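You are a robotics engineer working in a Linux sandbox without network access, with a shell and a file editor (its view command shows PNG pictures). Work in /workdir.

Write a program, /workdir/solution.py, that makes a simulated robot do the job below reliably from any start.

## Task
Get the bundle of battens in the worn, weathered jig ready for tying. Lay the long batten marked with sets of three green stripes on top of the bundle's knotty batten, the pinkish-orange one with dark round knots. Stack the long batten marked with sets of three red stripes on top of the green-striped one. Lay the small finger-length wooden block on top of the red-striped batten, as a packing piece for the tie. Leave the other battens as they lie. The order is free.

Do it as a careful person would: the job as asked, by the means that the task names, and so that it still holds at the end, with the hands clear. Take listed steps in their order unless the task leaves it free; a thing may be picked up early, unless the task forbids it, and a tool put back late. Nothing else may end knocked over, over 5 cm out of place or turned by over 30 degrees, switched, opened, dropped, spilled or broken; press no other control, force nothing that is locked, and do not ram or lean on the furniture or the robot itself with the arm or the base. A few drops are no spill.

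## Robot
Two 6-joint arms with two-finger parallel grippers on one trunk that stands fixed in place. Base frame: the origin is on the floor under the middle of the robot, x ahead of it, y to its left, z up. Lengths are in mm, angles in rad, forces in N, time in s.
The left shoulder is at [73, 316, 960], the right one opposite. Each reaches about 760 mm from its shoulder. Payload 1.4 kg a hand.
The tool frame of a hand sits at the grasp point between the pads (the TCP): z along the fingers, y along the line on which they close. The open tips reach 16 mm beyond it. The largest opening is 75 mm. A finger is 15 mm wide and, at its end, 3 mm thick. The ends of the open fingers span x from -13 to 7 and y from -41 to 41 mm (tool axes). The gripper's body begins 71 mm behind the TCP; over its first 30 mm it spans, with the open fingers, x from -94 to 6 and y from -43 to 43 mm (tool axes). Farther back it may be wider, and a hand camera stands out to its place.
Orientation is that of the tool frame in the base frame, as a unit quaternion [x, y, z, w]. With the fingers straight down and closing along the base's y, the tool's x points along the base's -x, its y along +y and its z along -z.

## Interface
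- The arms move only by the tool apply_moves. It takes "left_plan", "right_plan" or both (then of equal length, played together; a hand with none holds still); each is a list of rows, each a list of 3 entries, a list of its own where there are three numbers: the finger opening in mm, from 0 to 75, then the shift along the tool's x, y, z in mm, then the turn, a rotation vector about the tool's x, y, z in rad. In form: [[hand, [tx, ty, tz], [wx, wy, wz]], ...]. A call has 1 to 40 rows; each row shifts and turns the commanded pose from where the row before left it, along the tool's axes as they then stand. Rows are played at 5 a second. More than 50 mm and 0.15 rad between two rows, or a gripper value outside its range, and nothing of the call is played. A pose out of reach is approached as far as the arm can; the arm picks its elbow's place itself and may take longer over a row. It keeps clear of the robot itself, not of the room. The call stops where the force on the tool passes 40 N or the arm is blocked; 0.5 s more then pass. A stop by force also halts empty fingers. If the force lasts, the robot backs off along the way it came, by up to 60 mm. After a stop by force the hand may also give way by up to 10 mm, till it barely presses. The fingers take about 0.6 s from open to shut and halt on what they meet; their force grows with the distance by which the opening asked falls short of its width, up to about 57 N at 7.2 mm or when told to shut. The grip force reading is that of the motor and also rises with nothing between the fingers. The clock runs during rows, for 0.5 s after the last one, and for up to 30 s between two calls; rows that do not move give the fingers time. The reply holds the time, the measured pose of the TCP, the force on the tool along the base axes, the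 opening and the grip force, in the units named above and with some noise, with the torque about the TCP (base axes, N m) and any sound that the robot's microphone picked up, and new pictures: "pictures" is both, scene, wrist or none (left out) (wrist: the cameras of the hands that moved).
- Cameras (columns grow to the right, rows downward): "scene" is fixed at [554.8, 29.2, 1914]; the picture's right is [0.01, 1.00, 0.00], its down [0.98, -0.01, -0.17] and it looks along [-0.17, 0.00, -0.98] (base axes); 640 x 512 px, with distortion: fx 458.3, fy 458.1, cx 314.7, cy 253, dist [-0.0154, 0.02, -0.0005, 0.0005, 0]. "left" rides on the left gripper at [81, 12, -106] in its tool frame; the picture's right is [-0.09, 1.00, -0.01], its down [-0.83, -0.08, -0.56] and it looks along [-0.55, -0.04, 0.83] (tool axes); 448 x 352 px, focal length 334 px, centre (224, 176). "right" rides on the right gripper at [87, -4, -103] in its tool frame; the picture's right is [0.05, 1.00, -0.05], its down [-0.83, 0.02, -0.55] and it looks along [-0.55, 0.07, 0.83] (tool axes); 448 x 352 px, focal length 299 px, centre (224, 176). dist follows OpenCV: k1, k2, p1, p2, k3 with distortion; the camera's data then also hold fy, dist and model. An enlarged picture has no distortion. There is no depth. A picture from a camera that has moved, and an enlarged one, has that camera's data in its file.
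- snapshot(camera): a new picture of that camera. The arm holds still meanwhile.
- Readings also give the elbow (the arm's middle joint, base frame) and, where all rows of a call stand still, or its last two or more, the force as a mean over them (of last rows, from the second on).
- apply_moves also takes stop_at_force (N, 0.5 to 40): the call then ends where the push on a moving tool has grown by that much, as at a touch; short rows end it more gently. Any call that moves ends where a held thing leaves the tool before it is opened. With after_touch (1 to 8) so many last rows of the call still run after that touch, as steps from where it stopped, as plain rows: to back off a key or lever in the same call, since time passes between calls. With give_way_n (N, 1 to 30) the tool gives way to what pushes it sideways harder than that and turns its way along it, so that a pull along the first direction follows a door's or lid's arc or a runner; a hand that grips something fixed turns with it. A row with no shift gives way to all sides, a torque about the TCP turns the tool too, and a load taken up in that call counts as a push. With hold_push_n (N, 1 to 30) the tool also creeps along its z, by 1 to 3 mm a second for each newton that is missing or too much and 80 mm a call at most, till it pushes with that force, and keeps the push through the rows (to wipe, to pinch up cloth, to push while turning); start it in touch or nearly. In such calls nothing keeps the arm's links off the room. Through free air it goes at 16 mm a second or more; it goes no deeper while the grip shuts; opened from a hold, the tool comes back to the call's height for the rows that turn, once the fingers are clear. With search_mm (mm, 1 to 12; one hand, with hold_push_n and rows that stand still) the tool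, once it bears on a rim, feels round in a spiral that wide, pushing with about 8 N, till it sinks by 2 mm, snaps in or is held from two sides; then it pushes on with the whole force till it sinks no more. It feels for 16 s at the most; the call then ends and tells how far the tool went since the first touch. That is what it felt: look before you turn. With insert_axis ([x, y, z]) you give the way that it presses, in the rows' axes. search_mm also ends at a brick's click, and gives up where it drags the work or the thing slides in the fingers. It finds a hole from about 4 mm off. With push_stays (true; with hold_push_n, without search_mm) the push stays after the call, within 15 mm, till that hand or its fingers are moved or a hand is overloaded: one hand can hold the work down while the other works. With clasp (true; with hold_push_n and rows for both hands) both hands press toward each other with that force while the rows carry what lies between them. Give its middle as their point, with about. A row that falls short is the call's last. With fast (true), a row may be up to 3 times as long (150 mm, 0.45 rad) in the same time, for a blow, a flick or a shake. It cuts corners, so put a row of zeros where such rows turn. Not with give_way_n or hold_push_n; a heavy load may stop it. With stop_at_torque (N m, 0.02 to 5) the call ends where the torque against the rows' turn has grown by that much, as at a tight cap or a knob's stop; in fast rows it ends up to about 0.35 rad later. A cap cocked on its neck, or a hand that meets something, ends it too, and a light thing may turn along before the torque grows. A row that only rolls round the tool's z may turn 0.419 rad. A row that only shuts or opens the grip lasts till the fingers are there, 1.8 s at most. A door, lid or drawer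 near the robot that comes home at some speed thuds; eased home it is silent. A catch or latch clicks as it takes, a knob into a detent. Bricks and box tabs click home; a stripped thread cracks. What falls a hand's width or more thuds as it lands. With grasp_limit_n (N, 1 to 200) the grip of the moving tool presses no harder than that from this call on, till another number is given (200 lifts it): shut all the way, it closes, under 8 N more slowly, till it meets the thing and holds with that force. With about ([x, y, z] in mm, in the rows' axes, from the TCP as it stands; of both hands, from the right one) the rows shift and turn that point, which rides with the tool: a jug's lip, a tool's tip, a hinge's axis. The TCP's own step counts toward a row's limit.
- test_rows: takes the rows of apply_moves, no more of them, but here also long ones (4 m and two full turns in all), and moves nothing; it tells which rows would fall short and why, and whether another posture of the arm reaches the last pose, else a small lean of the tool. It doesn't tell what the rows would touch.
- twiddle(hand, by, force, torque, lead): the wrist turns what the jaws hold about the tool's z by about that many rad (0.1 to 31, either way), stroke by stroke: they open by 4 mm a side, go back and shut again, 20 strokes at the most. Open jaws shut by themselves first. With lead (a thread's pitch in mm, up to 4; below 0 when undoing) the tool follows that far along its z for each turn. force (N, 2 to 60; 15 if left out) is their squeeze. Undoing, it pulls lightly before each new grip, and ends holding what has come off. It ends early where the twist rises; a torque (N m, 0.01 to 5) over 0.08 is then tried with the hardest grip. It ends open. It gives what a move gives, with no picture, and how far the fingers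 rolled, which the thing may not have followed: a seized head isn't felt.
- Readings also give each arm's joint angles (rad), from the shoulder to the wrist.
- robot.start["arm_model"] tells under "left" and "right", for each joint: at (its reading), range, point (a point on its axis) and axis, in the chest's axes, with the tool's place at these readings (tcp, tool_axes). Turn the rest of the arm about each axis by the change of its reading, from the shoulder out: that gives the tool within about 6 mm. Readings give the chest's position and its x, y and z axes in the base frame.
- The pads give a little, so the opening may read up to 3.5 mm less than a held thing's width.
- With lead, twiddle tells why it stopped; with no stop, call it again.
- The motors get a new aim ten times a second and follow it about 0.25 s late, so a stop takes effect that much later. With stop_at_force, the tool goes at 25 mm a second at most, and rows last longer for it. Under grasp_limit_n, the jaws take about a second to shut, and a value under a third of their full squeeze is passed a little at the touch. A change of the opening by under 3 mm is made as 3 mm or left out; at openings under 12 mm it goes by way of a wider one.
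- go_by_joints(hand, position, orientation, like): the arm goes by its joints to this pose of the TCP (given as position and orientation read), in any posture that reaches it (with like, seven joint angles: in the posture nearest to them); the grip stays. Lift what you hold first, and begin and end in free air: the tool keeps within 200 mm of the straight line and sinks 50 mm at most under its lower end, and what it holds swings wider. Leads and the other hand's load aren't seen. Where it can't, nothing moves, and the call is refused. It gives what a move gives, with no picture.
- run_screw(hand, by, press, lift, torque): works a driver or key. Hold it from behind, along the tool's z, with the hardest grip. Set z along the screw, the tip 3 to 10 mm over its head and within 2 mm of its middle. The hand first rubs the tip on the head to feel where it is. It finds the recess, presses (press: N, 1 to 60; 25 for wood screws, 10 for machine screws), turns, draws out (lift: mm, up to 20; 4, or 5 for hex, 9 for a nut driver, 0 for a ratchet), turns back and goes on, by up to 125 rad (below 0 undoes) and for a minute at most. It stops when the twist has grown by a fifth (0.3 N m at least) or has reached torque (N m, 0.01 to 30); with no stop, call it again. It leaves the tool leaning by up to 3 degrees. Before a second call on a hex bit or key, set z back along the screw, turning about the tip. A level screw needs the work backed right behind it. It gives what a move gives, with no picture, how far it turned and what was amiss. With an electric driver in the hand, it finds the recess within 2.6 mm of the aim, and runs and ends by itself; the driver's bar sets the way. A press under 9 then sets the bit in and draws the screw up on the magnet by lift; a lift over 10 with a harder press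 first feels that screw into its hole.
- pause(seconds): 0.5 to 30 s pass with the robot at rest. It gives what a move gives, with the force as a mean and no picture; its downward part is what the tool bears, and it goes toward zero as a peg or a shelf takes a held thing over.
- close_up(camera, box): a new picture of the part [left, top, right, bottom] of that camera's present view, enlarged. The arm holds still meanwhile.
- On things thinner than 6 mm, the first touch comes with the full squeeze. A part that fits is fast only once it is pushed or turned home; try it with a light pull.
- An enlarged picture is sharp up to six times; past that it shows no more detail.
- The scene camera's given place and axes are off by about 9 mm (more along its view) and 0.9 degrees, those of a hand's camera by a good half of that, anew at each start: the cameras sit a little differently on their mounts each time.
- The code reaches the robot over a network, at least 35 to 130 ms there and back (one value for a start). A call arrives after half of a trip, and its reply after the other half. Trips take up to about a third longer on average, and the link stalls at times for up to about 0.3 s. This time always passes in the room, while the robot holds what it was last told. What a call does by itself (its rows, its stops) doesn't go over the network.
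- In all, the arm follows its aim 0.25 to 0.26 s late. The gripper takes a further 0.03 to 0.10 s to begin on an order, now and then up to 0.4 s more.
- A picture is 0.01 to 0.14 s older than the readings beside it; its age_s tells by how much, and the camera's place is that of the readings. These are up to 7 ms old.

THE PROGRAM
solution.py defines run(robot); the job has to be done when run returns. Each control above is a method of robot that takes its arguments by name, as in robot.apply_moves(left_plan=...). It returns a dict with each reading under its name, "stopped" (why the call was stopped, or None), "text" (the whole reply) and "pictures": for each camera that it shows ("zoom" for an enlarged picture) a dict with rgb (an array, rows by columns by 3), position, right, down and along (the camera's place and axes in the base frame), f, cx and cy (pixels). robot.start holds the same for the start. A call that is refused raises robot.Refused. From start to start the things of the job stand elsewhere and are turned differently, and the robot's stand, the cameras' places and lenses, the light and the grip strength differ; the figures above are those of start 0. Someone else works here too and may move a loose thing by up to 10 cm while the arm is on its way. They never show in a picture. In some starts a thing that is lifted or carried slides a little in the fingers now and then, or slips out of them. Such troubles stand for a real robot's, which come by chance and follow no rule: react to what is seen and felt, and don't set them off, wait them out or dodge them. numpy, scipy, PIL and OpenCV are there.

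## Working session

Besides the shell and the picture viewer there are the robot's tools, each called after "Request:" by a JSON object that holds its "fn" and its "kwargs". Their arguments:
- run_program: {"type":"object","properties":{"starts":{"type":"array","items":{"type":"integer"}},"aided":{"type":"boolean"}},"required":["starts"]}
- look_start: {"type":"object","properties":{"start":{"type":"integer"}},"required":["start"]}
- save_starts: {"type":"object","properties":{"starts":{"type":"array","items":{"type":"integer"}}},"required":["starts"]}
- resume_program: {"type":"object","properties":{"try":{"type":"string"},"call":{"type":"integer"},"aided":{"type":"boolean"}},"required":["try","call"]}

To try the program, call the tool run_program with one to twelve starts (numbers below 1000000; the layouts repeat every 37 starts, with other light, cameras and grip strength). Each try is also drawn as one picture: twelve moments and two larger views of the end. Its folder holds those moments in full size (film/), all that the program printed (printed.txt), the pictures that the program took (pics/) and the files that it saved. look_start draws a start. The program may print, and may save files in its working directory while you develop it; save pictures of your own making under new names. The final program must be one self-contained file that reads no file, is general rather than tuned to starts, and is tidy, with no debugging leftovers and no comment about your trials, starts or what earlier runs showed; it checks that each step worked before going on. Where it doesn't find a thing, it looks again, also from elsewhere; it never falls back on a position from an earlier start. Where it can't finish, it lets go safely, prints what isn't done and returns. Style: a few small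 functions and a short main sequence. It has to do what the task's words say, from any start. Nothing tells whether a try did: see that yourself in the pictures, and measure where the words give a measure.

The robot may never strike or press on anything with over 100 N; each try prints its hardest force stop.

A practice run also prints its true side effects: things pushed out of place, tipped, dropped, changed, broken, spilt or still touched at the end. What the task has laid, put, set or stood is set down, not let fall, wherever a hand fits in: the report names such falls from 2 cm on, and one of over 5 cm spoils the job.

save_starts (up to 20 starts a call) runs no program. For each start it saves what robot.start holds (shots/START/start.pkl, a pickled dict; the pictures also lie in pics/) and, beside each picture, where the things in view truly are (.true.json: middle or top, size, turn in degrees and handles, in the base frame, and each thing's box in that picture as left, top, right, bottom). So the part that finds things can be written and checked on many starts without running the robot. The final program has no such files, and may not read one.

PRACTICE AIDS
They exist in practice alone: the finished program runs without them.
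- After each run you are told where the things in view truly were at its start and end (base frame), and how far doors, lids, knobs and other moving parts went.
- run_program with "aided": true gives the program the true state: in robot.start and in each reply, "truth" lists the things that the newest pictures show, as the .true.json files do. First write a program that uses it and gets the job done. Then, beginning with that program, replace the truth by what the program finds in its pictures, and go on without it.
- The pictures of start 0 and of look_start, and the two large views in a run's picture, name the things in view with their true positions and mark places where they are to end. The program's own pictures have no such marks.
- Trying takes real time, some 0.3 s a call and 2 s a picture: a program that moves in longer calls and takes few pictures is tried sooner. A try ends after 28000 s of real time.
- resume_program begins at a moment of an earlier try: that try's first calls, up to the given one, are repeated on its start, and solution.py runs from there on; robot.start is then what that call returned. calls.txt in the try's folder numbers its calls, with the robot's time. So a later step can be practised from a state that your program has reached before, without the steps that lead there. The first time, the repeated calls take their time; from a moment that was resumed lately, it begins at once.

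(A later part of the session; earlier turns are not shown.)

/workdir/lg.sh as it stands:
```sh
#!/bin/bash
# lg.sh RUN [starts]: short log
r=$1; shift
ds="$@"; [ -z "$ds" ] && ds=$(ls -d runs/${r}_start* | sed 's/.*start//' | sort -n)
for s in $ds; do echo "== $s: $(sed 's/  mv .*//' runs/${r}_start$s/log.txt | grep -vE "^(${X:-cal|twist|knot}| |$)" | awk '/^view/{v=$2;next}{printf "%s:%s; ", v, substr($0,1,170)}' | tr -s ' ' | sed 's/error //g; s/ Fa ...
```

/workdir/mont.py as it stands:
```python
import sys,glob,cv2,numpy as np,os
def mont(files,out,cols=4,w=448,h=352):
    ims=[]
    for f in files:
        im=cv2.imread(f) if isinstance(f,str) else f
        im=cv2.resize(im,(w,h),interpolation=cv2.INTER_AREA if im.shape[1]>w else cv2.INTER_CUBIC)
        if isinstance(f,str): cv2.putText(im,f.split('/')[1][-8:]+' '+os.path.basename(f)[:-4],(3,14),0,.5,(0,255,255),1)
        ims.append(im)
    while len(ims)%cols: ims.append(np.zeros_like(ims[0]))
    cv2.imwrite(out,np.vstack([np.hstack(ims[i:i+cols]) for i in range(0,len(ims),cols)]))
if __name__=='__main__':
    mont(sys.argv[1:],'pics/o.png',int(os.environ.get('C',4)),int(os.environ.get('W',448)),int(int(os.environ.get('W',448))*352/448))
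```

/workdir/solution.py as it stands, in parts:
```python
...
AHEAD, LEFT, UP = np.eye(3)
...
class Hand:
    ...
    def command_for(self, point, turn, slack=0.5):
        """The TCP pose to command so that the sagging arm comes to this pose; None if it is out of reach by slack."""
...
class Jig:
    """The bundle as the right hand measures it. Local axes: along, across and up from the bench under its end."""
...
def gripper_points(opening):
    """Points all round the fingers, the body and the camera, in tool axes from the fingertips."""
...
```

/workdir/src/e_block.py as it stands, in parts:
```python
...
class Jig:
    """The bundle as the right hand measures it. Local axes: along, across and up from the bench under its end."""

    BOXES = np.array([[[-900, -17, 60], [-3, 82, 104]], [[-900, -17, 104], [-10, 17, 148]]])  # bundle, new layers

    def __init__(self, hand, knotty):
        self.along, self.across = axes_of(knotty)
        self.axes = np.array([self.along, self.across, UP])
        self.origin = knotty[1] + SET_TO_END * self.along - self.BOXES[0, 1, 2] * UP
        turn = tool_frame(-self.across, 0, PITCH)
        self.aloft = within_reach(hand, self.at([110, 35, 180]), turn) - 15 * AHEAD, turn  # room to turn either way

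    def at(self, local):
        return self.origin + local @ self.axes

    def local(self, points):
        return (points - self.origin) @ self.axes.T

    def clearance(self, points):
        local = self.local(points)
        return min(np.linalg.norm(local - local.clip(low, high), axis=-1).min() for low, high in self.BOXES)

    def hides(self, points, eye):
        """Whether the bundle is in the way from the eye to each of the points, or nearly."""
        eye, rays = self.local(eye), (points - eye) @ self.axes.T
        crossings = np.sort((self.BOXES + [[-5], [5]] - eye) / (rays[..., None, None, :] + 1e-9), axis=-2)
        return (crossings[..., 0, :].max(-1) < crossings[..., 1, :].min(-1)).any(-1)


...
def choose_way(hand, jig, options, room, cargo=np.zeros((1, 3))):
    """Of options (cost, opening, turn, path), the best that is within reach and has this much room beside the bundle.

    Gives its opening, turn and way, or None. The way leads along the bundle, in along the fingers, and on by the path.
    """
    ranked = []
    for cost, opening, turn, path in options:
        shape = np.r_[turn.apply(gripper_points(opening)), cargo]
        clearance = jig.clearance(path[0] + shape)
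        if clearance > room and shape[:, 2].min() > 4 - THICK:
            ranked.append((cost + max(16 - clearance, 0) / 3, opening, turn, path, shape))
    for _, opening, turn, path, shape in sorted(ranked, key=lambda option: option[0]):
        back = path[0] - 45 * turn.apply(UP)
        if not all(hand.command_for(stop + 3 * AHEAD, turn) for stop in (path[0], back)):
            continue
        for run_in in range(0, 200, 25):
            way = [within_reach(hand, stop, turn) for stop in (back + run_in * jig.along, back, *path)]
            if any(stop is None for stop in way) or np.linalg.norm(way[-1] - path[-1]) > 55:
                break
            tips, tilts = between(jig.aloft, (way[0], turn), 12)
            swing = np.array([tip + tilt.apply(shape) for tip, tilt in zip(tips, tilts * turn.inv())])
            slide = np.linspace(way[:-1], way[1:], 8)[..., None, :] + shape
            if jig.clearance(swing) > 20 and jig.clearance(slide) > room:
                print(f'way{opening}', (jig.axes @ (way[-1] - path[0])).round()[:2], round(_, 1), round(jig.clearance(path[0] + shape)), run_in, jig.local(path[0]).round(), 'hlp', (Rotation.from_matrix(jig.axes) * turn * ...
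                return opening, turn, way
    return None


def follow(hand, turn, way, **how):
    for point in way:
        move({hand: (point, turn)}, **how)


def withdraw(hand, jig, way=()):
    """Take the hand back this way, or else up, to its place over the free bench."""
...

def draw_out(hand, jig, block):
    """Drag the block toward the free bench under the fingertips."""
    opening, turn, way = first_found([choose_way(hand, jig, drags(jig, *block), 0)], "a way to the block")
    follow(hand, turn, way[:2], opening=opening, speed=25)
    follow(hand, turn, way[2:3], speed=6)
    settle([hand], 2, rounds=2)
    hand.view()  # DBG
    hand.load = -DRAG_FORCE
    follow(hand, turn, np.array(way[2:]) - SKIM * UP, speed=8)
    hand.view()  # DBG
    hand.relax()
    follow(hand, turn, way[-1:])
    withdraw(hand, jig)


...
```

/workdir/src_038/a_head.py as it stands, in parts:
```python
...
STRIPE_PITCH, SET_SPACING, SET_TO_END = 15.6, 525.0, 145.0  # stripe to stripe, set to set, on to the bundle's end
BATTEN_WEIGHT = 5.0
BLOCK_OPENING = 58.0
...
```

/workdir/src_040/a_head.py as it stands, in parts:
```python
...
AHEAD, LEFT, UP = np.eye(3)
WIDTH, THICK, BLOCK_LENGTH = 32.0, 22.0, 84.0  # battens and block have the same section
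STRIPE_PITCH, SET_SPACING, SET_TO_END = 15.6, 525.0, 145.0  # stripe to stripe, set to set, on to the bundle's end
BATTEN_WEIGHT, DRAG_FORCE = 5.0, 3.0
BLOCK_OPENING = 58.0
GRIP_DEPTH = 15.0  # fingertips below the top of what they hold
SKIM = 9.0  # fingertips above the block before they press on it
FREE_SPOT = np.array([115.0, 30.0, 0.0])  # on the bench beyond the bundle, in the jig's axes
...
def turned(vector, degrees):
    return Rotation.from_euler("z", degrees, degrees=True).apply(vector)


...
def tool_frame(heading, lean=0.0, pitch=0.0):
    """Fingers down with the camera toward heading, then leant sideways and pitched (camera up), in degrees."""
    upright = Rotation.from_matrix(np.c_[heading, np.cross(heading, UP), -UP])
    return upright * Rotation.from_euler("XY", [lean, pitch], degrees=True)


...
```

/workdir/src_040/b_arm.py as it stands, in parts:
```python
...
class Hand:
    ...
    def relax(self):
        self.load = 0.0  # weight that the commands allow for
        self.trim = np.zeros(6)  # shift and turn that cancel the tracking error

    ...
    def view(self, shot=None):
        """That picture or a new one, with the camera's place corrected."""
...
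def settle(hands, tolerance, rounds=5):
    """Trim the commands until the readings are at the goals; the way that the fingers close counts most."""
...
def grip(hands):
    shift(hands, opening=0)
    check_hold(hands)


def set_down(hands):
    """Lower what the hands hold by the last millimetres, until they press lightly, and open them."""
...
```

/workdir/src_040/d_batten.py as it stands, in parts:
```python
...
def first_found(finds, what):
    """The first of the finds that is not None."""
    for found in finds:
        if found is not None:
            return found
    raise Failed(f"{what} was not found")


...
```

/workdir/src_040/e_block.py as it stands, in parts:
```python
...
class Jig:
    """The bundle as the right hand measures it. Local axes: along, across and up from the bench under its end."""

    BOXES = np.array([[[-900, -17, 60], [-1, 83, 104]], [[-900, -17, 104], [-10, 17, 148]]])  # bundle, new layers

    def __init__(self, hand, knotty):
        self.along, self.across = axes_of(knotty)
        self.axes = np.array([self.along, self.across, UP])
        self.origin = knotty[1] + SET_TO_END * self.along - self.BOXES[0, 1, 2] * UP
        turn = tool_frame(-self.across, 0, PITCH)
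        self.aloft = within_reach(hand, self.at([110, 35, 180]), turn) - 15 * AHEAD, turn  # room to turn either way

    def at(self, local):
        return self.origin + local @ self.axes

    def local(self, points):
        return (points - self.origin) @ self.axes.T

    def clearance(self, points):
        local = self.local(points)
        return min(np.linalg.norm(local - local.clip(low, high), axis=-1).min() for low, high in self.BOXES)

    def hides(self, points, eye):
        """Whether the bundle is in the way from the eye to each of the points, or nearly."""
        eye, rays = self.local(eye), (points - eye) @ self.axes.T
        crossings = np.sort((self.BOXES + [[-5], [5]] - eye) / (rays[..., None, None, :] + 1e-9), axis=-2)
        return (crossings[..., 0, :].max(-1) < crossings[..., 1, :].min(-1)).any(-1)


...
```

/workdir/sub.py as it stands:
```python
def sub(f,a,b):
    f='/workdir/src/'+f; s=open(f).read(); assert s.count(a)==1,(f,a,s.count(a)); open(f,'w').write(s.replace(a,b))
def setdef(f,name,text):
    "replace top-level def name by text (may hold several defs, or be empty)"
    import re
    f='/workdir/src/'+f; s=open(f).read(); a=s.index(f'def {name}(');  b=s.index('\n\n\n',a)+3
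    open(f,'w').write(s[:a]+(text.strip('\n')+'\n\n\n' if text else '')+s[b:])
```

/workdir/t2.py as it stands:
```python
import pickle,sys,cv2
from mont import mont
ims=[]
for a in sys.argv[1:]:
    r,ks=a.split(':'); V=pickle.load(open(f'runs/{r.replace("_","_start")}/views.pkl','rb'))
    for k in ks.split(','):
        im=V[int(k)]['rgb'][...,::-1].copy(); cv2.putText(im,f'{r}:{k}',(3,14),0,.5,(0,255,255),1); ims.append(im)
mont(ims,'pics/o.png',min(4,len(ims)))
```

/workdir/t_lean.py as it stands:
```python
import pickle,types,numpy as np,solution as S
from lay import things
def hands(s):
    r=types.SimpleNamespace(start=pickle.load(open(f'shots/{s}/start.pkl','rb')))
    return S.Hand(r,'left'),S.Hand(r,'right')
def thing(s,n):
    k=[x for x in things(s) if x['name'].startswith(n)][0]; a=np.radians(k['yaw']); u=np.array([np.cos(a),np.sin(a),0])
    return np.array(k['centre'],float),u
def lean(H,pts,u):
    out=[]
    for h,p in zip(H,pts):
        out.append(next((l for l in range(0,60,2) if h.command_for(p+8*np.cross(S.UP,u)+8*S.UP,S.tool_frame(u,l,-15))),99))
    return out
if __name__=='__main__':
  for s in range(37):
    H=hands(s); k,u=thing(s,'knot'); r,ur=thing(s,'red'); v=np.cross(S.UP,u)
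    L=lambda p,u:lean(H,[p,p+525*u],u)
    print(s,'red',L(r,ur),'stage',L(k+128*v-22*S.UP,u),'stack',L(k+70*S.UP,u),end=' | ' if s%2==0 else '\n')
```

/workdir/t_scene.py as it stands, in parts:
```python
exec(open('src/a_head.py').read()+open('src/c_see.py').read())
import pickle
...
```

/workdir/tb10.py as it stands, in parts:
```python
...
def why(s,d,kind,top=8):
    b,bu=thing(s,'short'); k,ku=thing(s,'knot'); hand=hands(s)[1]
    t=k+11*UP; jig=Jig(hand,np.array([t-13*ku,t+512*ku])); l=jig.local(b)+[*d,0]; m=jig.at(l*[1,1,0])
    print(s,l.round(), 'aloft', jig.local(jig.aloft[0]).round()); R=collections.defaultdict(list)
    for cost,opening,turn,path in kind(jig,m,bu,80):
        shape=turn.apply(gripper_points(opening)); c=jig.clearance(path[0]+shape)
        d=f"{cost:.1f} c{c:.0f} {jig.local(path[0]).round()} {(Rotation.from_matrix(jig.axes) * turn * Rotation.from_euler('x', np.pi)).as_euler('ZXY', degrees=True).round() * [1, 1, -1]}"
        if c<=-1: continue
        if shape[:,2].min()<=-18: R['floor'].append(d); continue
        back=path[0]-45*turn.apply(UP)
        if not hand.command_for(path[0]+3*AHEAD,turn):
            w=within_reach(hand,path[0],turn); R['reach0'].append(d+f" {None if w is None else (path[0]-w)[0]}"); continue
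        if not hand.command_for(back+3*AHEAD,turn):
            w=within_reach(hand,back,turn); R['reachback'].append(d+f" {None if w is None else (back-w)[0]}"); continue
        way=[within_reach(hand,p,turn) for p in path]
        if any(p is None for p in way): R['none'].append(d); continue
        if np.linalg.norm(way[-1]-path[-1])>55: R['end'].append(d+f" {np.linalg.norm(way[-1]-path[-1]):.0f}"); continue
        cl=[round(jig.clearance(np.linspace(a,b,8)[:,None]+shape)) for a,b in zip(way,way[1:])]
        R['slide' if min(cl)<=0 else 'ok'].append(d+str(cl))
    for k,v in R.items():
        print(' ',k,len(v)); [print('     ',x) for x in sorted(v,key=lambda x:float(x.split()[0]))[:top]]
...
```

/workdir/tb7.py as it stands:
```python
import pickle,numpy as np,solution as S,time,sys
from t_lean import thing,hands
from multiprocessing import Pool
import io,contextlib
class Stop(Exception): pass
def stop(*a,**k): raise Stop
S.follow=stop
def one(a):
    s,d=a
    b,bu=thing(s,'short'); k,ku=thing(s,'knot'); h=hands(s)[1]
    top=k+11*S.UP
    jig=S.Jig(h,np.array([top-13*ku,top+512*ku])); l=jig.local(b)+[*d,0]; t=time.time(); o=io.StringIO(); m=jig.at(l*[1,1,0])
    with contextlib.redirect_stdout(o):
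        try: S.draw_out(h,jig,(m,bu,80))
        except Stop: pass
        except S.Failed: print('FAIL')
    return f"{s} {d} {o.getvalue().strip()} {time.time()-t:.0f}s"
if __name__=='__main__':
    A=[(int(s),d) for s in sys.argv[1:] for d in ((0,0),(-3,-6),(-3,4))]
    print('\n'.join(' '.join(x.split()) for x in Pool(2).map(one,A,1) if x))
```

View /workdir/pics/o.png

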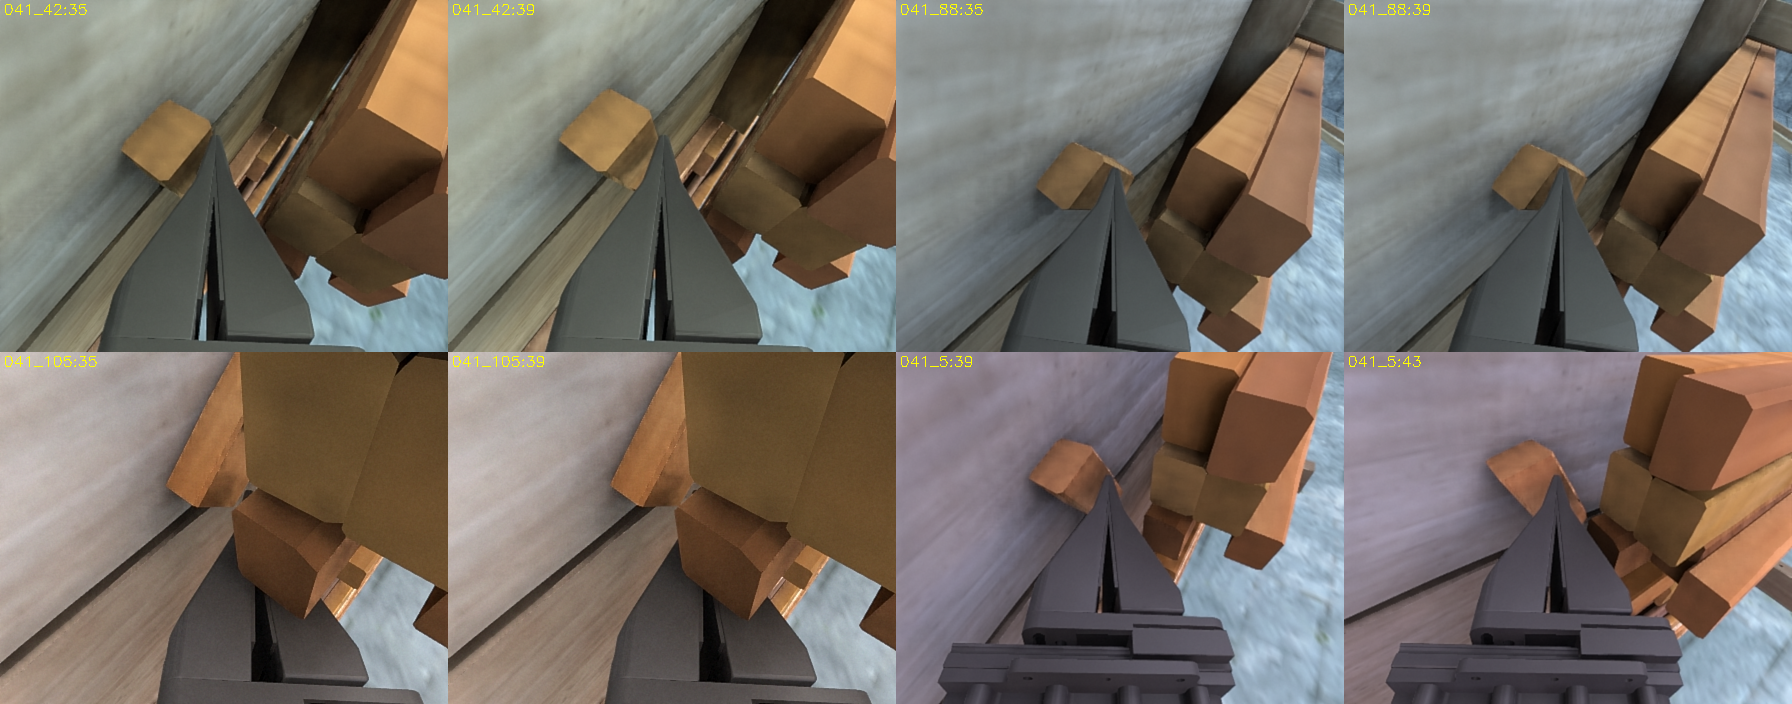

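```bash
cd /workdir && cp src_040/* src/ && cat > ed.py <<'EOF'
from sub import *
sub('e_block.py','[[-900, -17, 60], [-1, 83, 104]]','[[-900, -17, 60], [-3, 82, 104]]')
EOF
python ed.py; ./build.sh; sed -i 's/if c<=-1: continue/if c<=0: continue/' tb10.py; sed -i "s/for k,v in R.items():/R.pop('floor',0); R['reach0']=[x for x in R['reach0'] if x.endswith((' 10.0',' 20.0',' 30.0'))]\n    for k,v in R.items():/" tb10.py; OMP_NUM_THREADS=1 python tb10.py 31 pinches 12; diff <(sed -n '/^def gripper_points/,/^def follow/p' runs/031_start68/solution.py) <(sed -n '/^def gripper_points/,/^def follow/p' solution.py) | grep '^<' | cut -c1-160;  grep -n "margin = " runs/031_start68/solution.py; grep -E "draw_out" runs/031_start68/log.txt | head -8 | cut -c1-150 | sed 's/r\[.*t\[/t[/'
```

```text
978 solution.py
31 [-57.  77.  11.] aloft [109.  20. 180.]
  slide 1
      8.5 c0 [-45.  89.   8.] [-180.    0.   42.][0, 48]
  reachback 3
      6.2 c1 [-45.  88.   8.] [-174.   -0.   42.] 20.0
      8.0 c1 [-42.  89.   8.] [-174.   -0.   42.] 20.0
      8.0 c1 [-38.  90.  10.] [-162.  -10.   32.] 10.0
  ok 1
      8.3 c2 [-40.  89.  10.] [-168.  -10.   38.][2, 38]
  reach0 15
      3.1 c1 [-44.  88.  10.] [-156.  -10.   38.] 30.0
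      4.2 c0 [-38.  91.  10.] [-144.  -10.   26.] 30.0
      4.3 c1 [-45.  88.   8.] [-168.    0.   42.] 20.0
      4.3 c1 [-40.  90.  10.] [-150.  -10.   32.] 30.0
      4.4 c4 [-41.  89.  10.] [-156.  -10.   38.] 30.0
      4.6 c0 [-43.  88.  10.] [-162.  -10.   38.] 10.0
      5.8 c1 [-43.  89.   8.] [-168.    0.   42.] 30.0
      5.9 c1 [-39.  90.  10.] [-156.  -10.   32.] 20.0
      5.9 c5 [-39.  90.  10.] [-156.  -10.   38.] 30.0
      6.2 c3 [-40.  89.  10.] [-162.  -10.   38.] 10.0
      7.6 c1 [-40.  89.   8.] [-168.    0.   38.] 20.0
      7.6 c4 [-40.  89.   8.] [-168.    0.   42.] 30.0
<     """Points on the outside of the fingers, the body and the camera, in tool axes from the fingertips."""
<         rear = np.interp(back, [0, 50, 70], [-5, -55, -94])
<         if back > 86:
<             points += itertools.product((rear, 105 if back > 110 else 6), (-23, 0, 23), [-back])
<         if clearance > room and jig.local(path)[:, 2].min() + shape[:, 2].min() > -4:
<             if any(stop is None for stop in way):
116:        margin = np.array([0.05, 0.05, 0, 0.25, 0.02, 0.05, 0.04])
  mv follow<draw_out<free_block | r [ 524. -269.  814.] e[0.4 0.5 2.6] t[0. 0. 0.] ln10 g69.7
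  mv follow<draw_out<free_block | r [ 537. -194.  814.] e[-2.5 -1.8 -8.8] t[0. 0. 0.] ln10 g69.7
  mv follow<draw_out<free_block | r [ 535. -166.  779.] e[ 3.8 -3.3  3.4] t[0. 0. 0.] ln10 g69.7
  mv shift<settle<draw_out | r [ 535. -166.  779.] e[ 2.6 -1.5  3.3] t[-3.  2. -2.] ln10 g69.7
  mv shift<draw_out<free_block | r [ 535. -166.  779.] e[ 1.3 -1.5  2. ] t[-3.  2. -2.] ln10 g31.3
  mv follow<draw_out<free_block | r [ 542. -247.  786.] e[-1.   3.4  1.7] t[-3.  2. -2.] ln10 g31.3
  mv follow<draw_out<free_block | r [ 500. -332.  786.] e[ 3.2 12.6 -2.1] t[-3.  2. -2.] ln10 g31.1
  mv shift<set_down<draw_out | r [ 500. -332.  779.] e[1.7 5.8 3.2] t[-3.  2. -2.] ln10 g31.1
```

```bash
cd /workdir && cat > ed.py <<'EOF'
from sub import *
setdef('e_block.py','way_out','''
def way_out(jig, point, first, then):
    """A path that begins at one height over a point, goes to another, out past the bundle and to the free bench."""
    u, v, _ = jig.local(point)
    return jig.at([[u, v, first], [u, v, then], [max(u, 30), v, then], FREE_SPOT + then * UP])
''')
setdef('e_block.py','pinches','''
def pinches(jig, middle, outward, length):
    """Options that take the block by its outer end, both fingers past its corners by a bite, and pull it out."""
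    for skew, lean, pitch in itertools.product(range(-36, 37, 6), (-10, 0, 10), (26, 32, 38, 42)):
        inward = turned(-outward, skew)
        turn, aside = tool_frame(inward, lean, pitch), np.cross(UP, inward)
        for bite, offset in itertools.product(range(11, 33, 3), (0, -8, 8)):
            point = middle + length / 2 * outward + (bite + abs(skew) / 4) * inward + (offset - skew / 3) * aside
            cost = ((32 - bite) / 8) ** 2 + (skew / 28) ** 2 + (lean / 12) ** 2 + abs(offset) / 4
            yield cost, 75, turn, way_out(jig, point, 8 + abs(lean) / 5, 13)
''')
setdef('e_block.py','strokes','''
def strokes(jig, middle, outward, length):
    """Options for the shut fingertips: drag the block out by its top, or else push it some way by its inner end."""
    for heading, lean, pitch in itertools.product(range(-210, 31, 15), range(-60, 61, 12), range(-30, 31, 15)):
        turn, tilt = tool_frame(turned(jig.along, heading), lean, pitch), (lean / 40) ** 2 + (pitch / 40) ** 2
        for offset in (18 - length / 2, 0, length / 2 - 18) if tilt < 1 else ():  # only the very tips have grip
            point = middle + offset * outward - 4 * jig.along
            yield tilt + abs(offset) / 20, 0, turn, way_out(jig, point, THICK + 9, THICK - PRESS_DEPTH)
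        for push in (22, 45) if jig.local(middle)[1] > FREE_SPOT[1] else ():
            path = middle + np.outer(np.array([-14, push, -14]) - length / 2, outward) + 12 * UP
            yield 12 + tilt / 2 - push / 15, 0, turn, np.vstack([path, path[0] + 70 * jig.along + 25 * UP])
''')
setdef('e_block.py','draw_out','''
def draw_out(hand, jig, middle, direction, length):
    """Pull, drag or push the block toward the free bench."""
    block = middle, direction * np.copysign(1, direction @ jig.along), length
    options = itertools.chain(pinches(jig, *block), strokes(jig, *block))
    opening, turn, way = first_found([choose_way(hand, jig, options, 0)], "a way to the block")
    follow(hand, turn, way[:2], opening=opening, speed=25)
    follow(hand, turn, way[2:3], speed=6)
    settle([hand], 2, rounds=1)  # the hand may be touching the bundle, which it must not push
    hand.view()  # DBG
    if opening:
        grip([hand])
        print('pinched', hand.gap)  # DBG
    follow(hand, turn, way[3:], speed=8)
    if opening:
        set_down([hand])
    hand.view()  # DBG
    hand.relax()
    withdraw(hand, jig)
''')
sub('e_block.py','            draw_out(hand, jig, block)','            draw_out(hand, jig, *block)')
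sub('e_block.py','shape[:, 2].min() > 4 - THICK','jig.local(path)[:, 2].min() + shape[:, 2].min() > -4')
sub('z_dev.py','draw_out(hand, jig, block)','draw_out(hand, jig, *block)')
sub('a_head.py','SKIM = 9.0  # fingertips above the block before they press on it','PRESS_DEPTH = 12.0  # aimed this far into a thing, the soft arm presses with about 3 N')
sub('a_head.py','BATTEN_WEIGHT, DRAG_FORCE = 5.0, 3.0','BATTEN_WEIGHT = 5.0')
EOF
python ed.py; ./build.sh; sed -i 's/S.draw_out(h,jig,(m,bu,80))/S.draw_out(h,jig,m,bu,80)/' tb7.py; sed -i 's/kind(jig,m,bu,80)/kind(jig,m,bu*np.sign(bu@jig.along),80)/' tb10.py; time OMP_NUM_THREADS=1 timeout 550 python tb7.py 42 5 14 31 105 29
```

```text
976 solution.py
42 (0, 0) way0 [ 70. -10.] 12.0 11 25 [-48. 127. 12.] hlp [-75. -60. -30.] low 27.0 7s
42 (-3, -6) way0 [ 70. -10.] 13.0 7 25 [-51. 121. 12.] hlp [-90. -60. -15.] low 30.0 6s
42 (-3, 4) way0 [ 70. -10.] 11.3 13 25 [-51. 131. 12.] hlp [-75. -60. -30.] low 27.0 7s
5 (0, 0) way0 [154. -68.] 3.9 10 50 [-39. 98. 31.] hlp [-90. -36. -0.] low 66.0 2s
5 (-3, -6) way0 [157. -62.] 5.9 4 50 [-42. 92. 31.] hlp [-90. -36. -0.] low 66.0 2s
5 (-3, 4) way0 [157. -72.] 2.8 13 50 [-42. 102. 31.] hlp [-90. -36. -0.] low 66.0 2s
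14 (0, 0) way75 [148. -9.] 7.4 4 50 [-33. 39. 8.] hlp [173. 0. 42.] low 31.0 2s
14 (-3, -6) way75 [148. -3.] 8.7 4 50 [-33. 33. 8.] hlp [173. 0. 42.] low 31.0 2s
14 (-3, 4) way75 [148. -13.] 8.9 3 50 [-33. 43. 8.] hlp [173. 0. 42.] low 31.0 2s
31 (0, 0) way75 [155. -59.] 12.8 2 50 [-40. 89. 10.] hlp [-168. -10. 38.] low 32.0 10s
31 (-3, -6) FAIL 8s
31 (-3, 4) FAIL 12s
105 (0, 0) way75 [155. -59.] 12.8 2 50 [-40. 89. 10.] hlp [-168. -10. 38.] low 32.0 10s
105 (-3, -6) FAIL 8s
105 (-3, 4) FAIL 12s
29 (0, 0) way75 [ 91. -71.] 0.0 19 25 [ 24. 101. 8.] hlp [144. -0. 38.] low 40.0 1s
29 (-3, -6) way75 [ 94. -65.] 0.0 19 25 [21. 95. 8.] hlp [144. -0. 42.] low 31.0 1s
29 (-3, 4) way75 [ 94. -75.] 0.0 19 25 [ 21. 105. 8.] hlp [144. -0. 42.] low 31.0 1s
real	0m47.645s
user	1m31.242s
sys	0m0.164s
```

```bash
cd /workdir && cat > t.py <<'EOF'
import numpy as np,solution as S,itertools
from solution import *
from t_lean import thing,hands
s=31
b,bu=thing(s,'short'); k,ku=thing(s,'knot'); hand=hands(s)[1]
t=k+11*UP; jig=Jig(hand,np.array([t-13*ku,t+512*ku]))
for op in (75,70,60,50):
  for P in ([-47,78,10],[-47,86,10],[-40,89,10]):
    p=jig.at(P); turn=tool_frame(turned(jig.along,-168),-10,38); g=gripper_points(op); L=jig.local(p+turn.apply(g))
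    out=[]
    for lo,hi in jig.BOXES:
        d=np.linalg.norm(L-L.clip(lo,hi),axis=1); d-=np.maximum(np.minimum(L-lo,hi-L).min(1),0); i=d.argmin(); out.append(f"{d[i]:.1f} {g[i].round()} {L[i].round()}")
    print(op,P,*out,[bool(hand.command_for(p+3*AHEAD-b*turn.apply(UP),turn)) for b in (0,20,45)])
EOF
OMP_NUM_THREADS=1 python t.py
```

```text
75 [-47, 78, 10] -4.6 [  6.   0. -70.] [-8. 76. 68.] 11.4 [ 104.  -23. -108.] [-52.  27. 153.] [True, True, True]
75 [-47, 86, 10] -1.2 [  6. -16. -70.] [-4. 68. 65.] 18.8 [ 105.  -24. -110.] [-51.  34. 155.] [True, True, True]
75 [-40, 89, 10] 2.0 [  6. -16. -64.] [-1. 71. 60.] 21.6 [ 105.  -24. -110.] [-44.  37. 155.] [True, True, True]
70 [-47, 78, 10] -4.6 [  6.   0. -70.] [-8. 76. 68.] 11.4 [ 104.  -23. -108.] [-52.  27. 153.] [True, True, True]
70 [-47, 86, 10] -1.4 [  6. -16. -70.] [-4. 69. 65.] 18.8 [ 105.  -24. -110.] [-51.  34. 155.] [True, True, True]
70 [-40, 89, 10] 1.9 [  6. -15. -64.] [-1. 72. 60.] 21.6 [ 105.  -24. -110.] [-44.  37. 155.] [True, True, True]
60 [-47, 78, 10] -4.6 [  6.   0. -70.] [-8. 76. 68.] 11.4 [ 104.  -23. -108.] [-52.  27. 153.] [True, True, True]
60 [-47, 86, 10] -1.7 [  6. -14. -70.] [-5. 70. 65.] 18.8 [ 105.  -24. -110.] [-51.  34. 155.] [True, True, True]
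60 [-40, 89, 10] 1.6 [  6. -14. -64.] [-1. 73. 61.] 21.6 [ 105.  -24. -110.] [-44.  37. 155.] [True, True, True]
50 [-47, 78, 10] -4.6 [  6.   0. -70.] [-8. 76. 68.] 11.4 [ 104.  -23. -108.] [-52.  27. 153.] [True, True, True]
50 [-47, 86, 10] -2.0 [  6. -13. -70.] [-5. 72. 65.] 18.8 [ 105.  -24. -110.] [-51.  34. 155.] [True, True, True]
50 [-40, 89, 10] 1.3 [  6. -13. -64.] [-2. 75. 61.] 21.6 [ 105.  -24. -110.] [-44.  37. 155.] [True, True, True]
```

```bash
cd /workdir && cat > ed.py <<'EOF'
from sub import *
sub('e_block.py','''        local = self.local(points)
        return min(np.linalg.norm(local - local.clip(low, high), axis=-1).min() for low, high in self.BOXES)
''','''        """The least distance of these points from the bundle; below zero if one is inside it."""
        local = self.local(points)[..., None, :]
        beyond = np.maximum(self.BOXES[:, 0] - local, local - self.BOXES[:, 1])
        return (np.linalg.norm(beyond.clip(0), axis=-1) + beyond.max(-1).clip(None, 0)).min()
''')
sub('e_block.py','''    options = itertools.chain(pinches(jig, *block), strokes(jig, *block))
    opening, turn, way = first_found([choose_way(hand, jig, options, 0)], "a way to the block")
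''','''    options = [*pinches(jig, *block), *strokes(jig, *block)]
    opening, turn, way = first_found((choose_way(hand, jig, options, room) for room in (1, -4)), "a way to the block")
''')
EOF
python ed.py; ./build.sh; time OMP_NUM_THREADS=1 timeout 550 python tb7.py 31
```

```text
978 solution.py
31 (0, 0) way75 [160. -58.] 10.4 0 50 [-45. 88. 10.] hlp [-168. -10. 38.] low 32.0 22s
31 (-3, -6) way75 [161. -53.] 12.3 -1 50 [-46. 83. 10.] hlp [-168. -10. 38.] low 32.0 18s
31 (-3, 4) way75 [163. -62.] 11.2 -3 75 [-48. 92. 10.] hlp [-168. -10. 38.] low 32.0 23s
real	0m41.224s
user	1m2.251s
sys	0m0.180s
```

Request:
{"fn": "run_program", "kwargs": {"starts": [42,5,88,105,116,108]}}

```text
start 42: the program ran to its end; ended at 162 s after 124 calls; force stops 0; side effects: none; picture: runs/042_start42/film.png
truly, at the start (base frame, mm): green-marked batten middle [546.0, 392.0, 883.0], turned -90.0 degrees; knotty batten middle [478.0, 379.0, 861.0], turned -91.0 degrees; red-marked batten middle [606.0, 383.0, 839.0], turned -90.0 degrees; short batten end middle [545.0, -254.0, 779.0], turned 24.0 degrees; wooden batten middle [478.0, 383.0, 839.0], turned -91.0 degrees; wooden batten middle [511.0, 382.0, 861.0], turned -91.0 degrees; wooden batten middle [511.0, 379.0, 839.0], turned -91.0 degrees; wooden batten middle [543.0, 393.0, 861.0], turned -91.0 degrees; wooden batten middle [543.0, 375.0, 839.0], turned -91.0 degrees
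truly, at the end (base frame, mm): green-marked batten middle [546.0, 392.0, 883.0], turned -90.0 degrees; knotty batten middle [478.0, 379.0, 861.0], turned -91.0 degrees; red-marked batten middle [606.0, 383.0, 839.0], turned -90.0 degrees; short batten end middle [505.0, -363.0, 779.0], turned 83.0 degrees; wooden batten middle [510.0, 382.0, 861.0], turned -91.0 degrees; wooden batten middle [510.0, 379.0, 839.0], turned -91.0 degrees; wooden batten middle [543.0, 393.0, 861.0], turned -91.0 degrees; wooden batten middle [543.0, 375.0, 839.0], turned -91.0 degrees

start 5: the program ran to its end; ended at 171 s after 124 calls; force stops 0; side effects: none; picture: runs/042_start5/film.png
truly, at the start (base frame, mm): green-marked batten middle [496.0, 392.0, 894.0], turned -90.0 degrees; knotty batten middle [428.0, 379.0, 872.0], turned -91.0 degrees; red-marked batten middle [556.0, 383.0, 850.0], turned -90.0 degrees; short batten end middle [495.0, -254.0, 790.0], turned 24.0 degrees; wooden batten middle [428.0, 383.0, 850.0], turned -91.0 degrees; wooden batten middle [461.0, 382.0, 872.0], turned -91.0 degrees; wooden batten middle [461.0, 379.0, 850.0], turned -91.0 degrees; wooden batten middle [493.0, 393.0, 872.0], turned -91.0 degrees; wooden batten middle [493.0, 375.0, 850.0], turned -91.0 degrees
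truly, at the end (base frame, mm): green-marked batten middle [495.0, 392.0, 894.0], turned -90.0 degrees; knotty batten middle [428.0, 379.0, 872.0], turned -91.0 degrees; red-marked batten middle [556.0, 383.0, 850.0], turned -90.0 degrees; short batten end middle [467.0, -366.0, 790.0], turned 74.0 degrees; wooden batten middle [428.0, 383.0, 850.0], turned -91.0 degrees; wooden batten middle [460.0, 382.0, 872.0], turned -91.0 degrees; wooden batten middle [460.0, 379.0, 850.0], turned -91.0 degrees; wooden batten middle [493.0, 393.0, 872.0], turned -91.0 degrees; wooden batten middle [492.0, 375.0, 850.0], turned -91.0 degrees

start 88: the program ran to its end; ended at 133 s after 105 calls; force stops 0; side effects: none; picture: runs/042_start88/film.png
truly, at the start (base frame, mm): green-marked batten middle [505.0, 460.0, 883.0], turned -89.0 degrees; knotty batten middle [436.0, 446.0, 861.0], turned -90.0 degrees; red-marked batten middle [585.0, 493.0, 839.0], turned -87.0 degrees; short batten end middle [486.0, -172.0, 779.0], turned 53.0 degrees; wooden batten middle [436.0, 450.0, 839.0], turned -90.0 degrees; wooden batten middle [469.0, 450.0, 861.0], turned -90.0 degrees; wooden batten middle [469.0, 447.0, 839.0], turned -90.0 degrees; wooden batten middle [502.0, 461.0, 861.0], turned -90.0 degrees; wooden batten middle [502.0, 443.0, 839.0], turned -90.0 degrees
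truly, at the end (base frame, mm): green-marked batten middle [505.0, 460.0, 883.0], turned -89.0 degrees; knotty batten middle [436.0, 446.0, 861.0], turned -90.0 degrees; red-marked batten middle [585.0, 493.0, 839.0], turned -87.0 degrees; short batten end middle [462.0, -294.0, 779.0], turned 85.0 degrees; wooden batten middle [436.0, 450.0, 839.0], turned -90.0 degrees; wooden batten middle [469.0, 450.0, 861.0], turned -90.0 degrees; wooden batten middle [469.0, 447.0, 839.0], turned -90.0 degrees; wooden batten middle [502.0, 461.0, 861.0], turned -90.0 degrees; wooden batten middle [502.0, 443.0, 839.0], turned -90.0 degrees

start 105: the program ran to its end; ended at 130 s after 97 calls; force stops 0; side effects: none; picture: runs/042_start105/film.png
truly, at the start (base frame, mm): green-marked batten middle [471.0, 453.0, 889.0], turned -85.0 degrees; knotty batten middle [404.0, 434.0, 867.0], turned -85.0 degrees; red-marked batten middle [569.0, 537.0, 845.0], turned -82.0 degrees; short batten end middle [533.0, -157.0, 785.0], turned -49.0 degrees; wooden batten middle [404.0, 438.0, 845.0], turned -85.0 degrees; wooden batten middle [437.0, 440.0, 867.0], turned -85.0 degrees; wooden batten middle [468.0, 454.0, 867.0], turned -85.0 degrees; wooden batten middle [470.0, 436.0, 845.0], turned -85.0 degrees
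truly, at the end (base frame, mm): green-marked batten middle [478.0, 456.0, 889.0], turned -84.0 degrees; knotty batten middle [404.0, 434.0, 867.0], turned -85.0 degrees; red-marked batten middle [569.0, 537.0, 845.0], turned -82.0 degrees; short batten end middle [486.0, -306.0, 785.0], turned -74.0 degrees; wooden batten middle [404.0, 438.0, 845.0], turned -85.0 degrees; wooden batten middle [436.0, 440.0, 867.0], turned -85.0 degrees; wooden batten middle [437.0, 437.0, 845.0], turned -85.0 degrees; wooden batten middle [475.0, 457.0, 867.0], turned -84.0 degrees; wooden batten middle [478.0, 439.0, 845.0], turned -84.0 degrees

start 116: the program ran to its end; ended at 150 s after 122 calls; force stops 0; side effects: none; picture: runs/042_start116/film.png
truly, at the start (base frame, mm): green-marked batten middle [546.0, 392.0, 886.0], turned -90.0 degrees; knotty batten middle [478.0, 379.0, 864.0], turned -91.0 degrees; red-marked batten middle [606.0, 383.0, 842.0], turned -90.0 degrees; short batten end middle [545.0, -254.0, 782.0], turned 24.0 degrees; wooden batten middle [478.0, 383.0, 842.0], turned -91.0 degrees; wooden batten middle [511.0, 382.0, 864.0], turned -91.0 degrees; wooden batten middle [511.0, 379.0, 842.0], turned -91.0 degrees; wooden batten middle [543.0, 393.0, 864.0], turned -91.0 degrees; wooden batten middle [543.0, 375.0, 842.0], turned -91.0 degrees
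truly, at the end (base frame, mm): green-marked batten middle [543.0, 392.0, 886.0], turned -91.0 degrees; knotty batten middle [475.0, 379.0, 864.0], turned -91.0 degrees; red-marked batten middle [606.0, 383.0, 842.0], turned -90.0 degrees; short batten end middle [489.0, -373.0, 782.0], turned 31.0 degrees; wooden batten middle [475.0, 383.0, 842.0], turned -91.0 degrees; wooden batten middle [507.0, 382.0, 864.0], turned -91.0 degrees; wooden batten middle [507.0, 379.0, 842.0], turned -91.0 degrees; wooden batten middle [540.0, 393.0, 864.0], turned -91.0 degrees; wooden batten middle [540.0, 375.0, 842.0], turned -91.0 degrees

start 108: the program ran to its end; ended at 81 s after 75 calls; force stops 0; side effects: none; picture: runs/042_start108/film.png
truly, at the start (base frame, mm): green-marked batten middle [514.0, 419.0, 884.0], turned -88.0 degrees; knotty batten middle [446.0, 404.0, 862.0], turned -89.0 degrees; red-marked batten middle [607.0, 386.0, 840.0], turned -87.0 degrees; short batten end middle [445.0, -292.0, 780.0], turned -167.0 degrees; wooden batten middle [446.0, 408.0, 840.0], turned -89.0 degrees; wooden batten middle [479.0, 409.0, 862.0], turned -89.0 degrees; wooden batten middle [479.0, 405.0, 840.0], turned -89.0 degrees; wooden batten middle [511.0, 421.0, 862.0], turned -89.0 degrees; wooden batten middle [512.0, 402.0, 840.0], turned -89.0 degrees
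truly, at the end (base frame, mm): green-marked batten middle [514.0, 419.0, 884.0], turned -88.0 degrees; knotty batten middle [446.0, 404.0, 862.0], turned -89.0 degrees; red-marked batten middle [607.0, 386.0, 840.0], turned -87.0 degrees; short batten end middle [445.0, -292.0, 780.0], turned -167.0 degrees; wooden batten middle [446.0, 408.0, 840.0], turned -89.0 degrees; wooden batten middle [479.0, 409.0, 862.0], turned -89.0 degrees; wooden batten middle [479.0, 405.0, 840.0], turned -89.0 degrees; wooden batten middle [511.0, 421.0, 862.0], turned -89.0 degrees; wooden batten middle [512.0, 402.0, 840.0], turned -89.0 degrees
```

```bash
cd /workdir && X='cal|knot|gaps|twist|error|way75 \[ ?-?0\. +-?0\.' N=1200 ./lg.sh 042
```

```text
== 5: 33:block [-23.8 68.7] 115.0 81; 34:block [-23.2 69.5] 114.0 81; 34:way0 [70. 0.] 11.7 12 25 [-46. 119. 12.] hlp [-90. -60. -15.] low 30.0; 37:block [-20.9 26.7] 138.0 53; 38:block [-33.2 39.7] 135.0 79; 38:way75 [141. 2.] 8.3 5 50 [-26. 28. 8.] hlp [165. 0. 42.] low 31.0; 39:pinched 31.2; 41:block [88.3 38.3] 165.0 79; 41:way58.0 [0. 0.] 0.5 31 0 [88. 38. 7.] hlp [-15. -0. -28.] low 44.0; 
== 42: 34:block [-26.7 72.3] 113.0 82; 34:way0 [ 70. -30.] 12.2 10 25 [-49. 123. 12.] hlp [-90. -60. -15.] low 30.0; 37:block [-22.3 31.2] 141.0 47; 38:block [-39.7 43.3] 137.0 80; 38:way75 [147. -1.] 10.3 5 50 [-32. 31. 8.] hlp [173. 0. 42.] low 31.0; 39:pinched 31.1; 41:block [84.6 31.3] 175.0 80; 42:block [84.4 32. ] 176.0 80; 42:way58.0 [0. 0.] 0.5 36 0 [84. 32. 7.] hlp [ -4. -0. -28.] low 44.0; 
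== 88: 33:block [-43.1 51. ] 139.0 80; 34:block [-38.7 50.5] 140.0 78; 34:way75 [149. -9.] 8.8 5 50 [-34. 39. 8.] hlp [176. 0. 42.] low 31.0; 35:pinched 30.8; 37:block [83.5 25.7] 175.0 79; 38:block [83.1 25.6] 177.0 79; 38:way58.0 [0. 0.] 0.5 36 0 [83. 26. 7.] hlp [ -3. -0. -28.] low 44.0; 
== 105: 33:block [-56. 77.9] 37.0 71; 33:way75 [162. -66.] 11.0 -2 75 [-48. 86. 10.] hlp [-167. -10. 38.] low 32.0; 34:pinched 31.5; 36:block [87.1 15.3] 11.0 82; 37:block [86.8 15.1] 11.0 81; 37:way58.0 [0. 0.] 0.8 16 0 [87. 15. 7.] hlp [ -4. 0. -15.] low 49.0; 
== 108: 33:block [ 40.4 -14.7] 100.0 78; 34:block [ 41.1 -15.3] 97.0 78; 34:way58.0 [0. 0.] 4.1 10 0 [ 41. -15. 7.] hlp [-83. -10. -40.] low 32.0; 
== 116: 37:block [-27.4 70.5] 114.0 83; 37:way0 [ 70. -30.] 12.7 9 25 [-50. 121. 12.] hlp [-90. -60. -15.] low 30.0; 40:block [-7.9 25.8] 113.0 80; 41:block [-13.5 28.4] 113.0 82; 41:way0 [123. -17.] 5.7 5 25 [-9. 7. 31.] hlp [-90. -36. -0.] low 66.0; 44:block [95. 12.8] 123.0 80; 44:way58.0 [0. 0.] 0.0 16 0 [95. 13. 7.] hlp [-57. -0. -15.] low 49.0; 
```

```bash
cd /workdir && for s in 105 116 42; do grep "draw_out" runs/042_start$s/log.txt | head -10 | cut -c1-150 | sed 's/r\[.*t\[/t[/'; echo; done; python t2.py 042_105:33,34,35 042_116:38
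```

```text
  mv follow<draw_out<_run | r [ 523. -267.  818.] e[0.5 0.6 4.9] t[0. 0. 0.] ln10 g75.0
  mv follow<draw_out<_run | r [ 546. -192.  818.] e[-0.7 -0.7  4.3] t[0. 0. 0.] ln10 g75.0
  mv follow<draw_out<_run | r [ 543. -164.  784.] e[ 3.4 -4.1  6.5] t[0. 0. 0.] ln10 g75.0
  mv shift<settle<draw_out | r [ 543. -164.  784.] e[ 2.  -1.7  5. ] t[-2.  3. -5.] ln10 g75.0
  mv shift<grip<draw_out | r [ 543. -164.  784.] e[-0.3 -2.1  2.3] t[-2.  3. -5.] ln10 g31.5
  mv follow<draw_out<_run | r [ 543. -164.  787.] e[-0.5 -2.1 -0.6] t[-2.  3. -5.] ln10 g31.5
  mv follow<draw_out<_run | r [ 540. -242.  787.] e[-1.2  4.8  0. ] t[-2.  3. -5.] ln10 g31.5
  mv follow<draw_out<_run | r [ 492. -332.  787.] e[2.6 4.1 0.9] t[-2.  3. -5.] ln10 g31.5
  mv shift<set_down<draw_out | r [ 492. -332.  780.] e[2.4 3.8 7.2] t[-2.  3. -5.] ln10 g31.5
  mv shift<set_down<draw_out | r [ 492. -332.  780.] e[5.7 4.  8.4] t[-2.  3. -5.] ln10 g45.2

  mv follow<draw_out<_run | r [ 566. -292.  803.] e[-0.3  0.3  4.9] t[0. 0. 0.] ln60 g0.0
  mv follow<draw_out<_run | r [ 585. -267.  803.] e[ 0.3 -2.7  4.3] t[0. 0. 0.] ln60 g0.0
  mv follow<draw_out<_run | r [ 597. -229.  782.] e[ 2.  -2.7  7.5] t[0. 0. 0.] ln60 g0.0
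  mv shift<settle<draw_out | r [ 597. -229.  782.] e[ 2.6 -1.5  6.9] t[-1.  2. -5.] ln60 g0.0
  mv follow<draw_out<_run | r [ 543. -254.  782.] e[7.4 5.1 7.3] t[-1.  2. -5.] ln60 g0.0
  mv follow<draw_out<_run | r [ 597. -229.  782.] e[-0.5 -0.1  3.1] t[-1.  2. -5.] ln60 g0.0
  mv follow<draw_out<_run | r [ 567. -299.  807.] e[ 0.6  2.2 -0.8] t[-1.  2. -5.] ln60 g0.0
  mv rise<withdraw<draw_out | r [ 564. -311.  814.] e[ 0.6 -0.5  2. ] t[0. 0. 0.] ln60 g0.0
  mv rise<withdraw<draw_out | r [ 564. -311.  824.] e[1.8 0.2 5.9] t[0. 0. 0.] ln60 g0.0
  mv withdraw<draw_out<_run | r [ 497. -390.  950.] e[-2.   0.1 -8. ] t[0. 0. 0.] ln0 g0.0

  mv follow<draw_out<_run | r [ 574. -294.  801.] e[-1.3  1.3 -2.6] t[0. 0. 0.] ln60 g0.0
  mv follow<draw_out<_run | r [ 584. -269.  801.] e[-3.5 -1.  -9.5] t[0. 0. 0.] ln60 g0.0
  mv follow<draw_out<_run | r [ 596. -232.  779.] e[-1.7 -0.6 -1.3] t[0. 0. 0.] ln60 g0.0
  mv follow<draw_out<_run | r [ 542. -255.  779.] e[-2.5  1.1 -8.1] t[0. 0. 0.] ln60 g0.0
  mv follow<draw_out<_run | r [ 596. -232.  779.] e[-0.1 -1.4  5.6] t[0. 0. 0.] ln60 g0.0
  mv follow<draw_out<_run | r [ 566. -302.  804.] e[-0.   0.9  0.1] t[0. 0. 0.] ln60 g0.0
  mv rise<withdraw<draw_out | r [ 557. -328.  820.] e[ 2.7 -1.6  7.2] t[0. 0. 0.] ln60 g0.0
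  mv withdraw<draw_out<_run | r [ 492. -390.  947.] e[-1.1 -0.2 -9.3] t[0. 0. 0.] ln-0 g0.0
  mv follow<draw_out<_run | r [ 500. -328.  808.] e[0.2 0.9 2. ] t[0. 0. 0.] ln0 g75.1
  mv follow<draw_out<_run | r [ 500. -278.  808.] e[-1.6 -1.2 -6.8] t[0. 0. 0.] ln0 g75.1
```

View /workdir/pics/o.png

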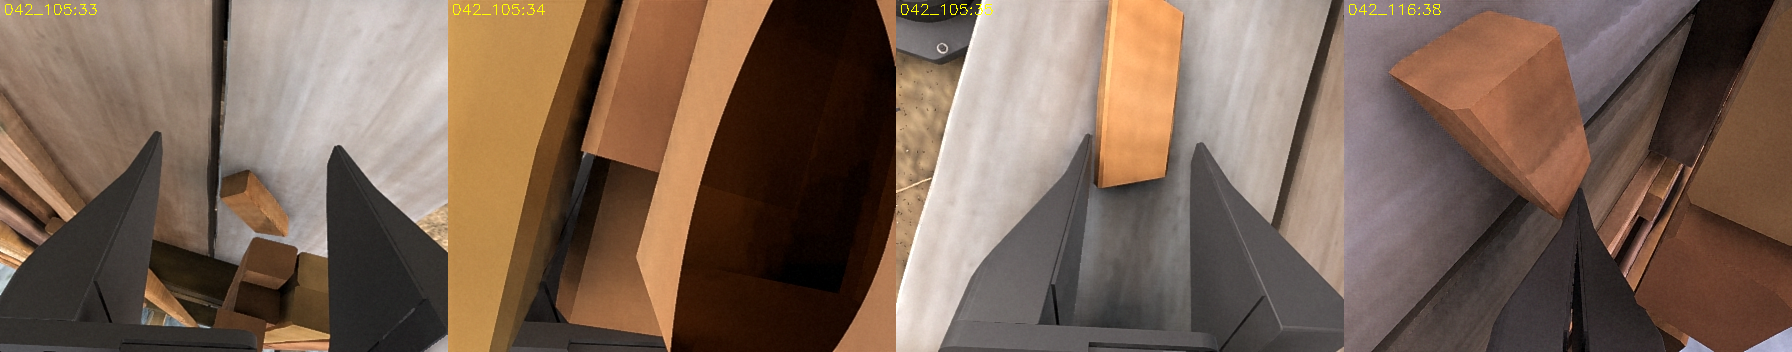

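```bash
cd /workdir && cat > ed.py <<'EOF'
from sub import *
sub('e_block.py','(26, 32, 38, 42)','(26, 32, 36, 40)')
sub('e_block.py','''        for bite, offset in itertools.product(range(11, 33, 3), (0, -8, 8)):''','''        height = max(-turn.apply(gripper_points(75))[:, 2].min(), 7)
        for bite, offset in itertools.product(range(8, 33, 3), (0, -6, 6)):''')
sub('e_block.py','way_out(jig, point, 8 + abs(lean) / 5, 13)','way_out(jig, point, height, height + 4)')
sub('e_block.py','for push in (22, 45)','for push in (22, 40)')
sub('e_block.py','outward) + 12 * UP','outward) + 8 * jig.along + 12 * UP')
sub('e_block.py','for room in (1, -4)','for room in (1, -3)')
EOF
python ed.py; ./build.sh; time OMP_NUM_THREADS=1 timeout 550 python tb7.py 31 14 42
```

```text
979 solution.py
31 (0, 0) way75 [158. -59.] 12.3 -1 50 [-43. 89. 10.] hlp [-168. -10. 36.] low 36.0 32s
31 (-3, -6) way75 [156. -54.] 14.1 -2 75 [-41. 84. 10.] hlp [-162. -10. 32.] low 38.0 24s
31 (-3, 4) way75 [162. -68.] 14.0 -2 75 [-47. 98. 10.] hlp [-168. -10. 36.] low 36.0 35s
14 (0, 0) way75 [145. -9.] 8.3 5 50 [-30. 39. 7.] hlp [173. 0. 40.] low 35.0 2s
14 (-3, -6) way75 [145. -2.] 9.9 5 50 [-30. 32. 7.] hlp [173. 0. 40.] low 35.0 2s
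14 (-3, 4) way75 [148. -12.] 10.4 5 50 [-33. 42. 7.] hlp [179. 0. 40.] low 35.0 3s
42 (0, 0) way0 [ 71. -30.] 10.5 18 25 [-40. 127. 12.] hlp [-90. -60. -15.] low 30.0 5s
42 (-3, -6) way0 [ 70. -20.] 11.0 15 25 [-43. 121. 12.] hlp [-90. -60. -15.] low 30.0 5s
42 (-3, 4) way0 [ 71. -30.] 10.7 15 25 [-43. 131. 12.] hlp [-90. -60. -15.] low 30.0 5s
real	0m58.897s
user	1m52.002s
sys	0m0.321s
```

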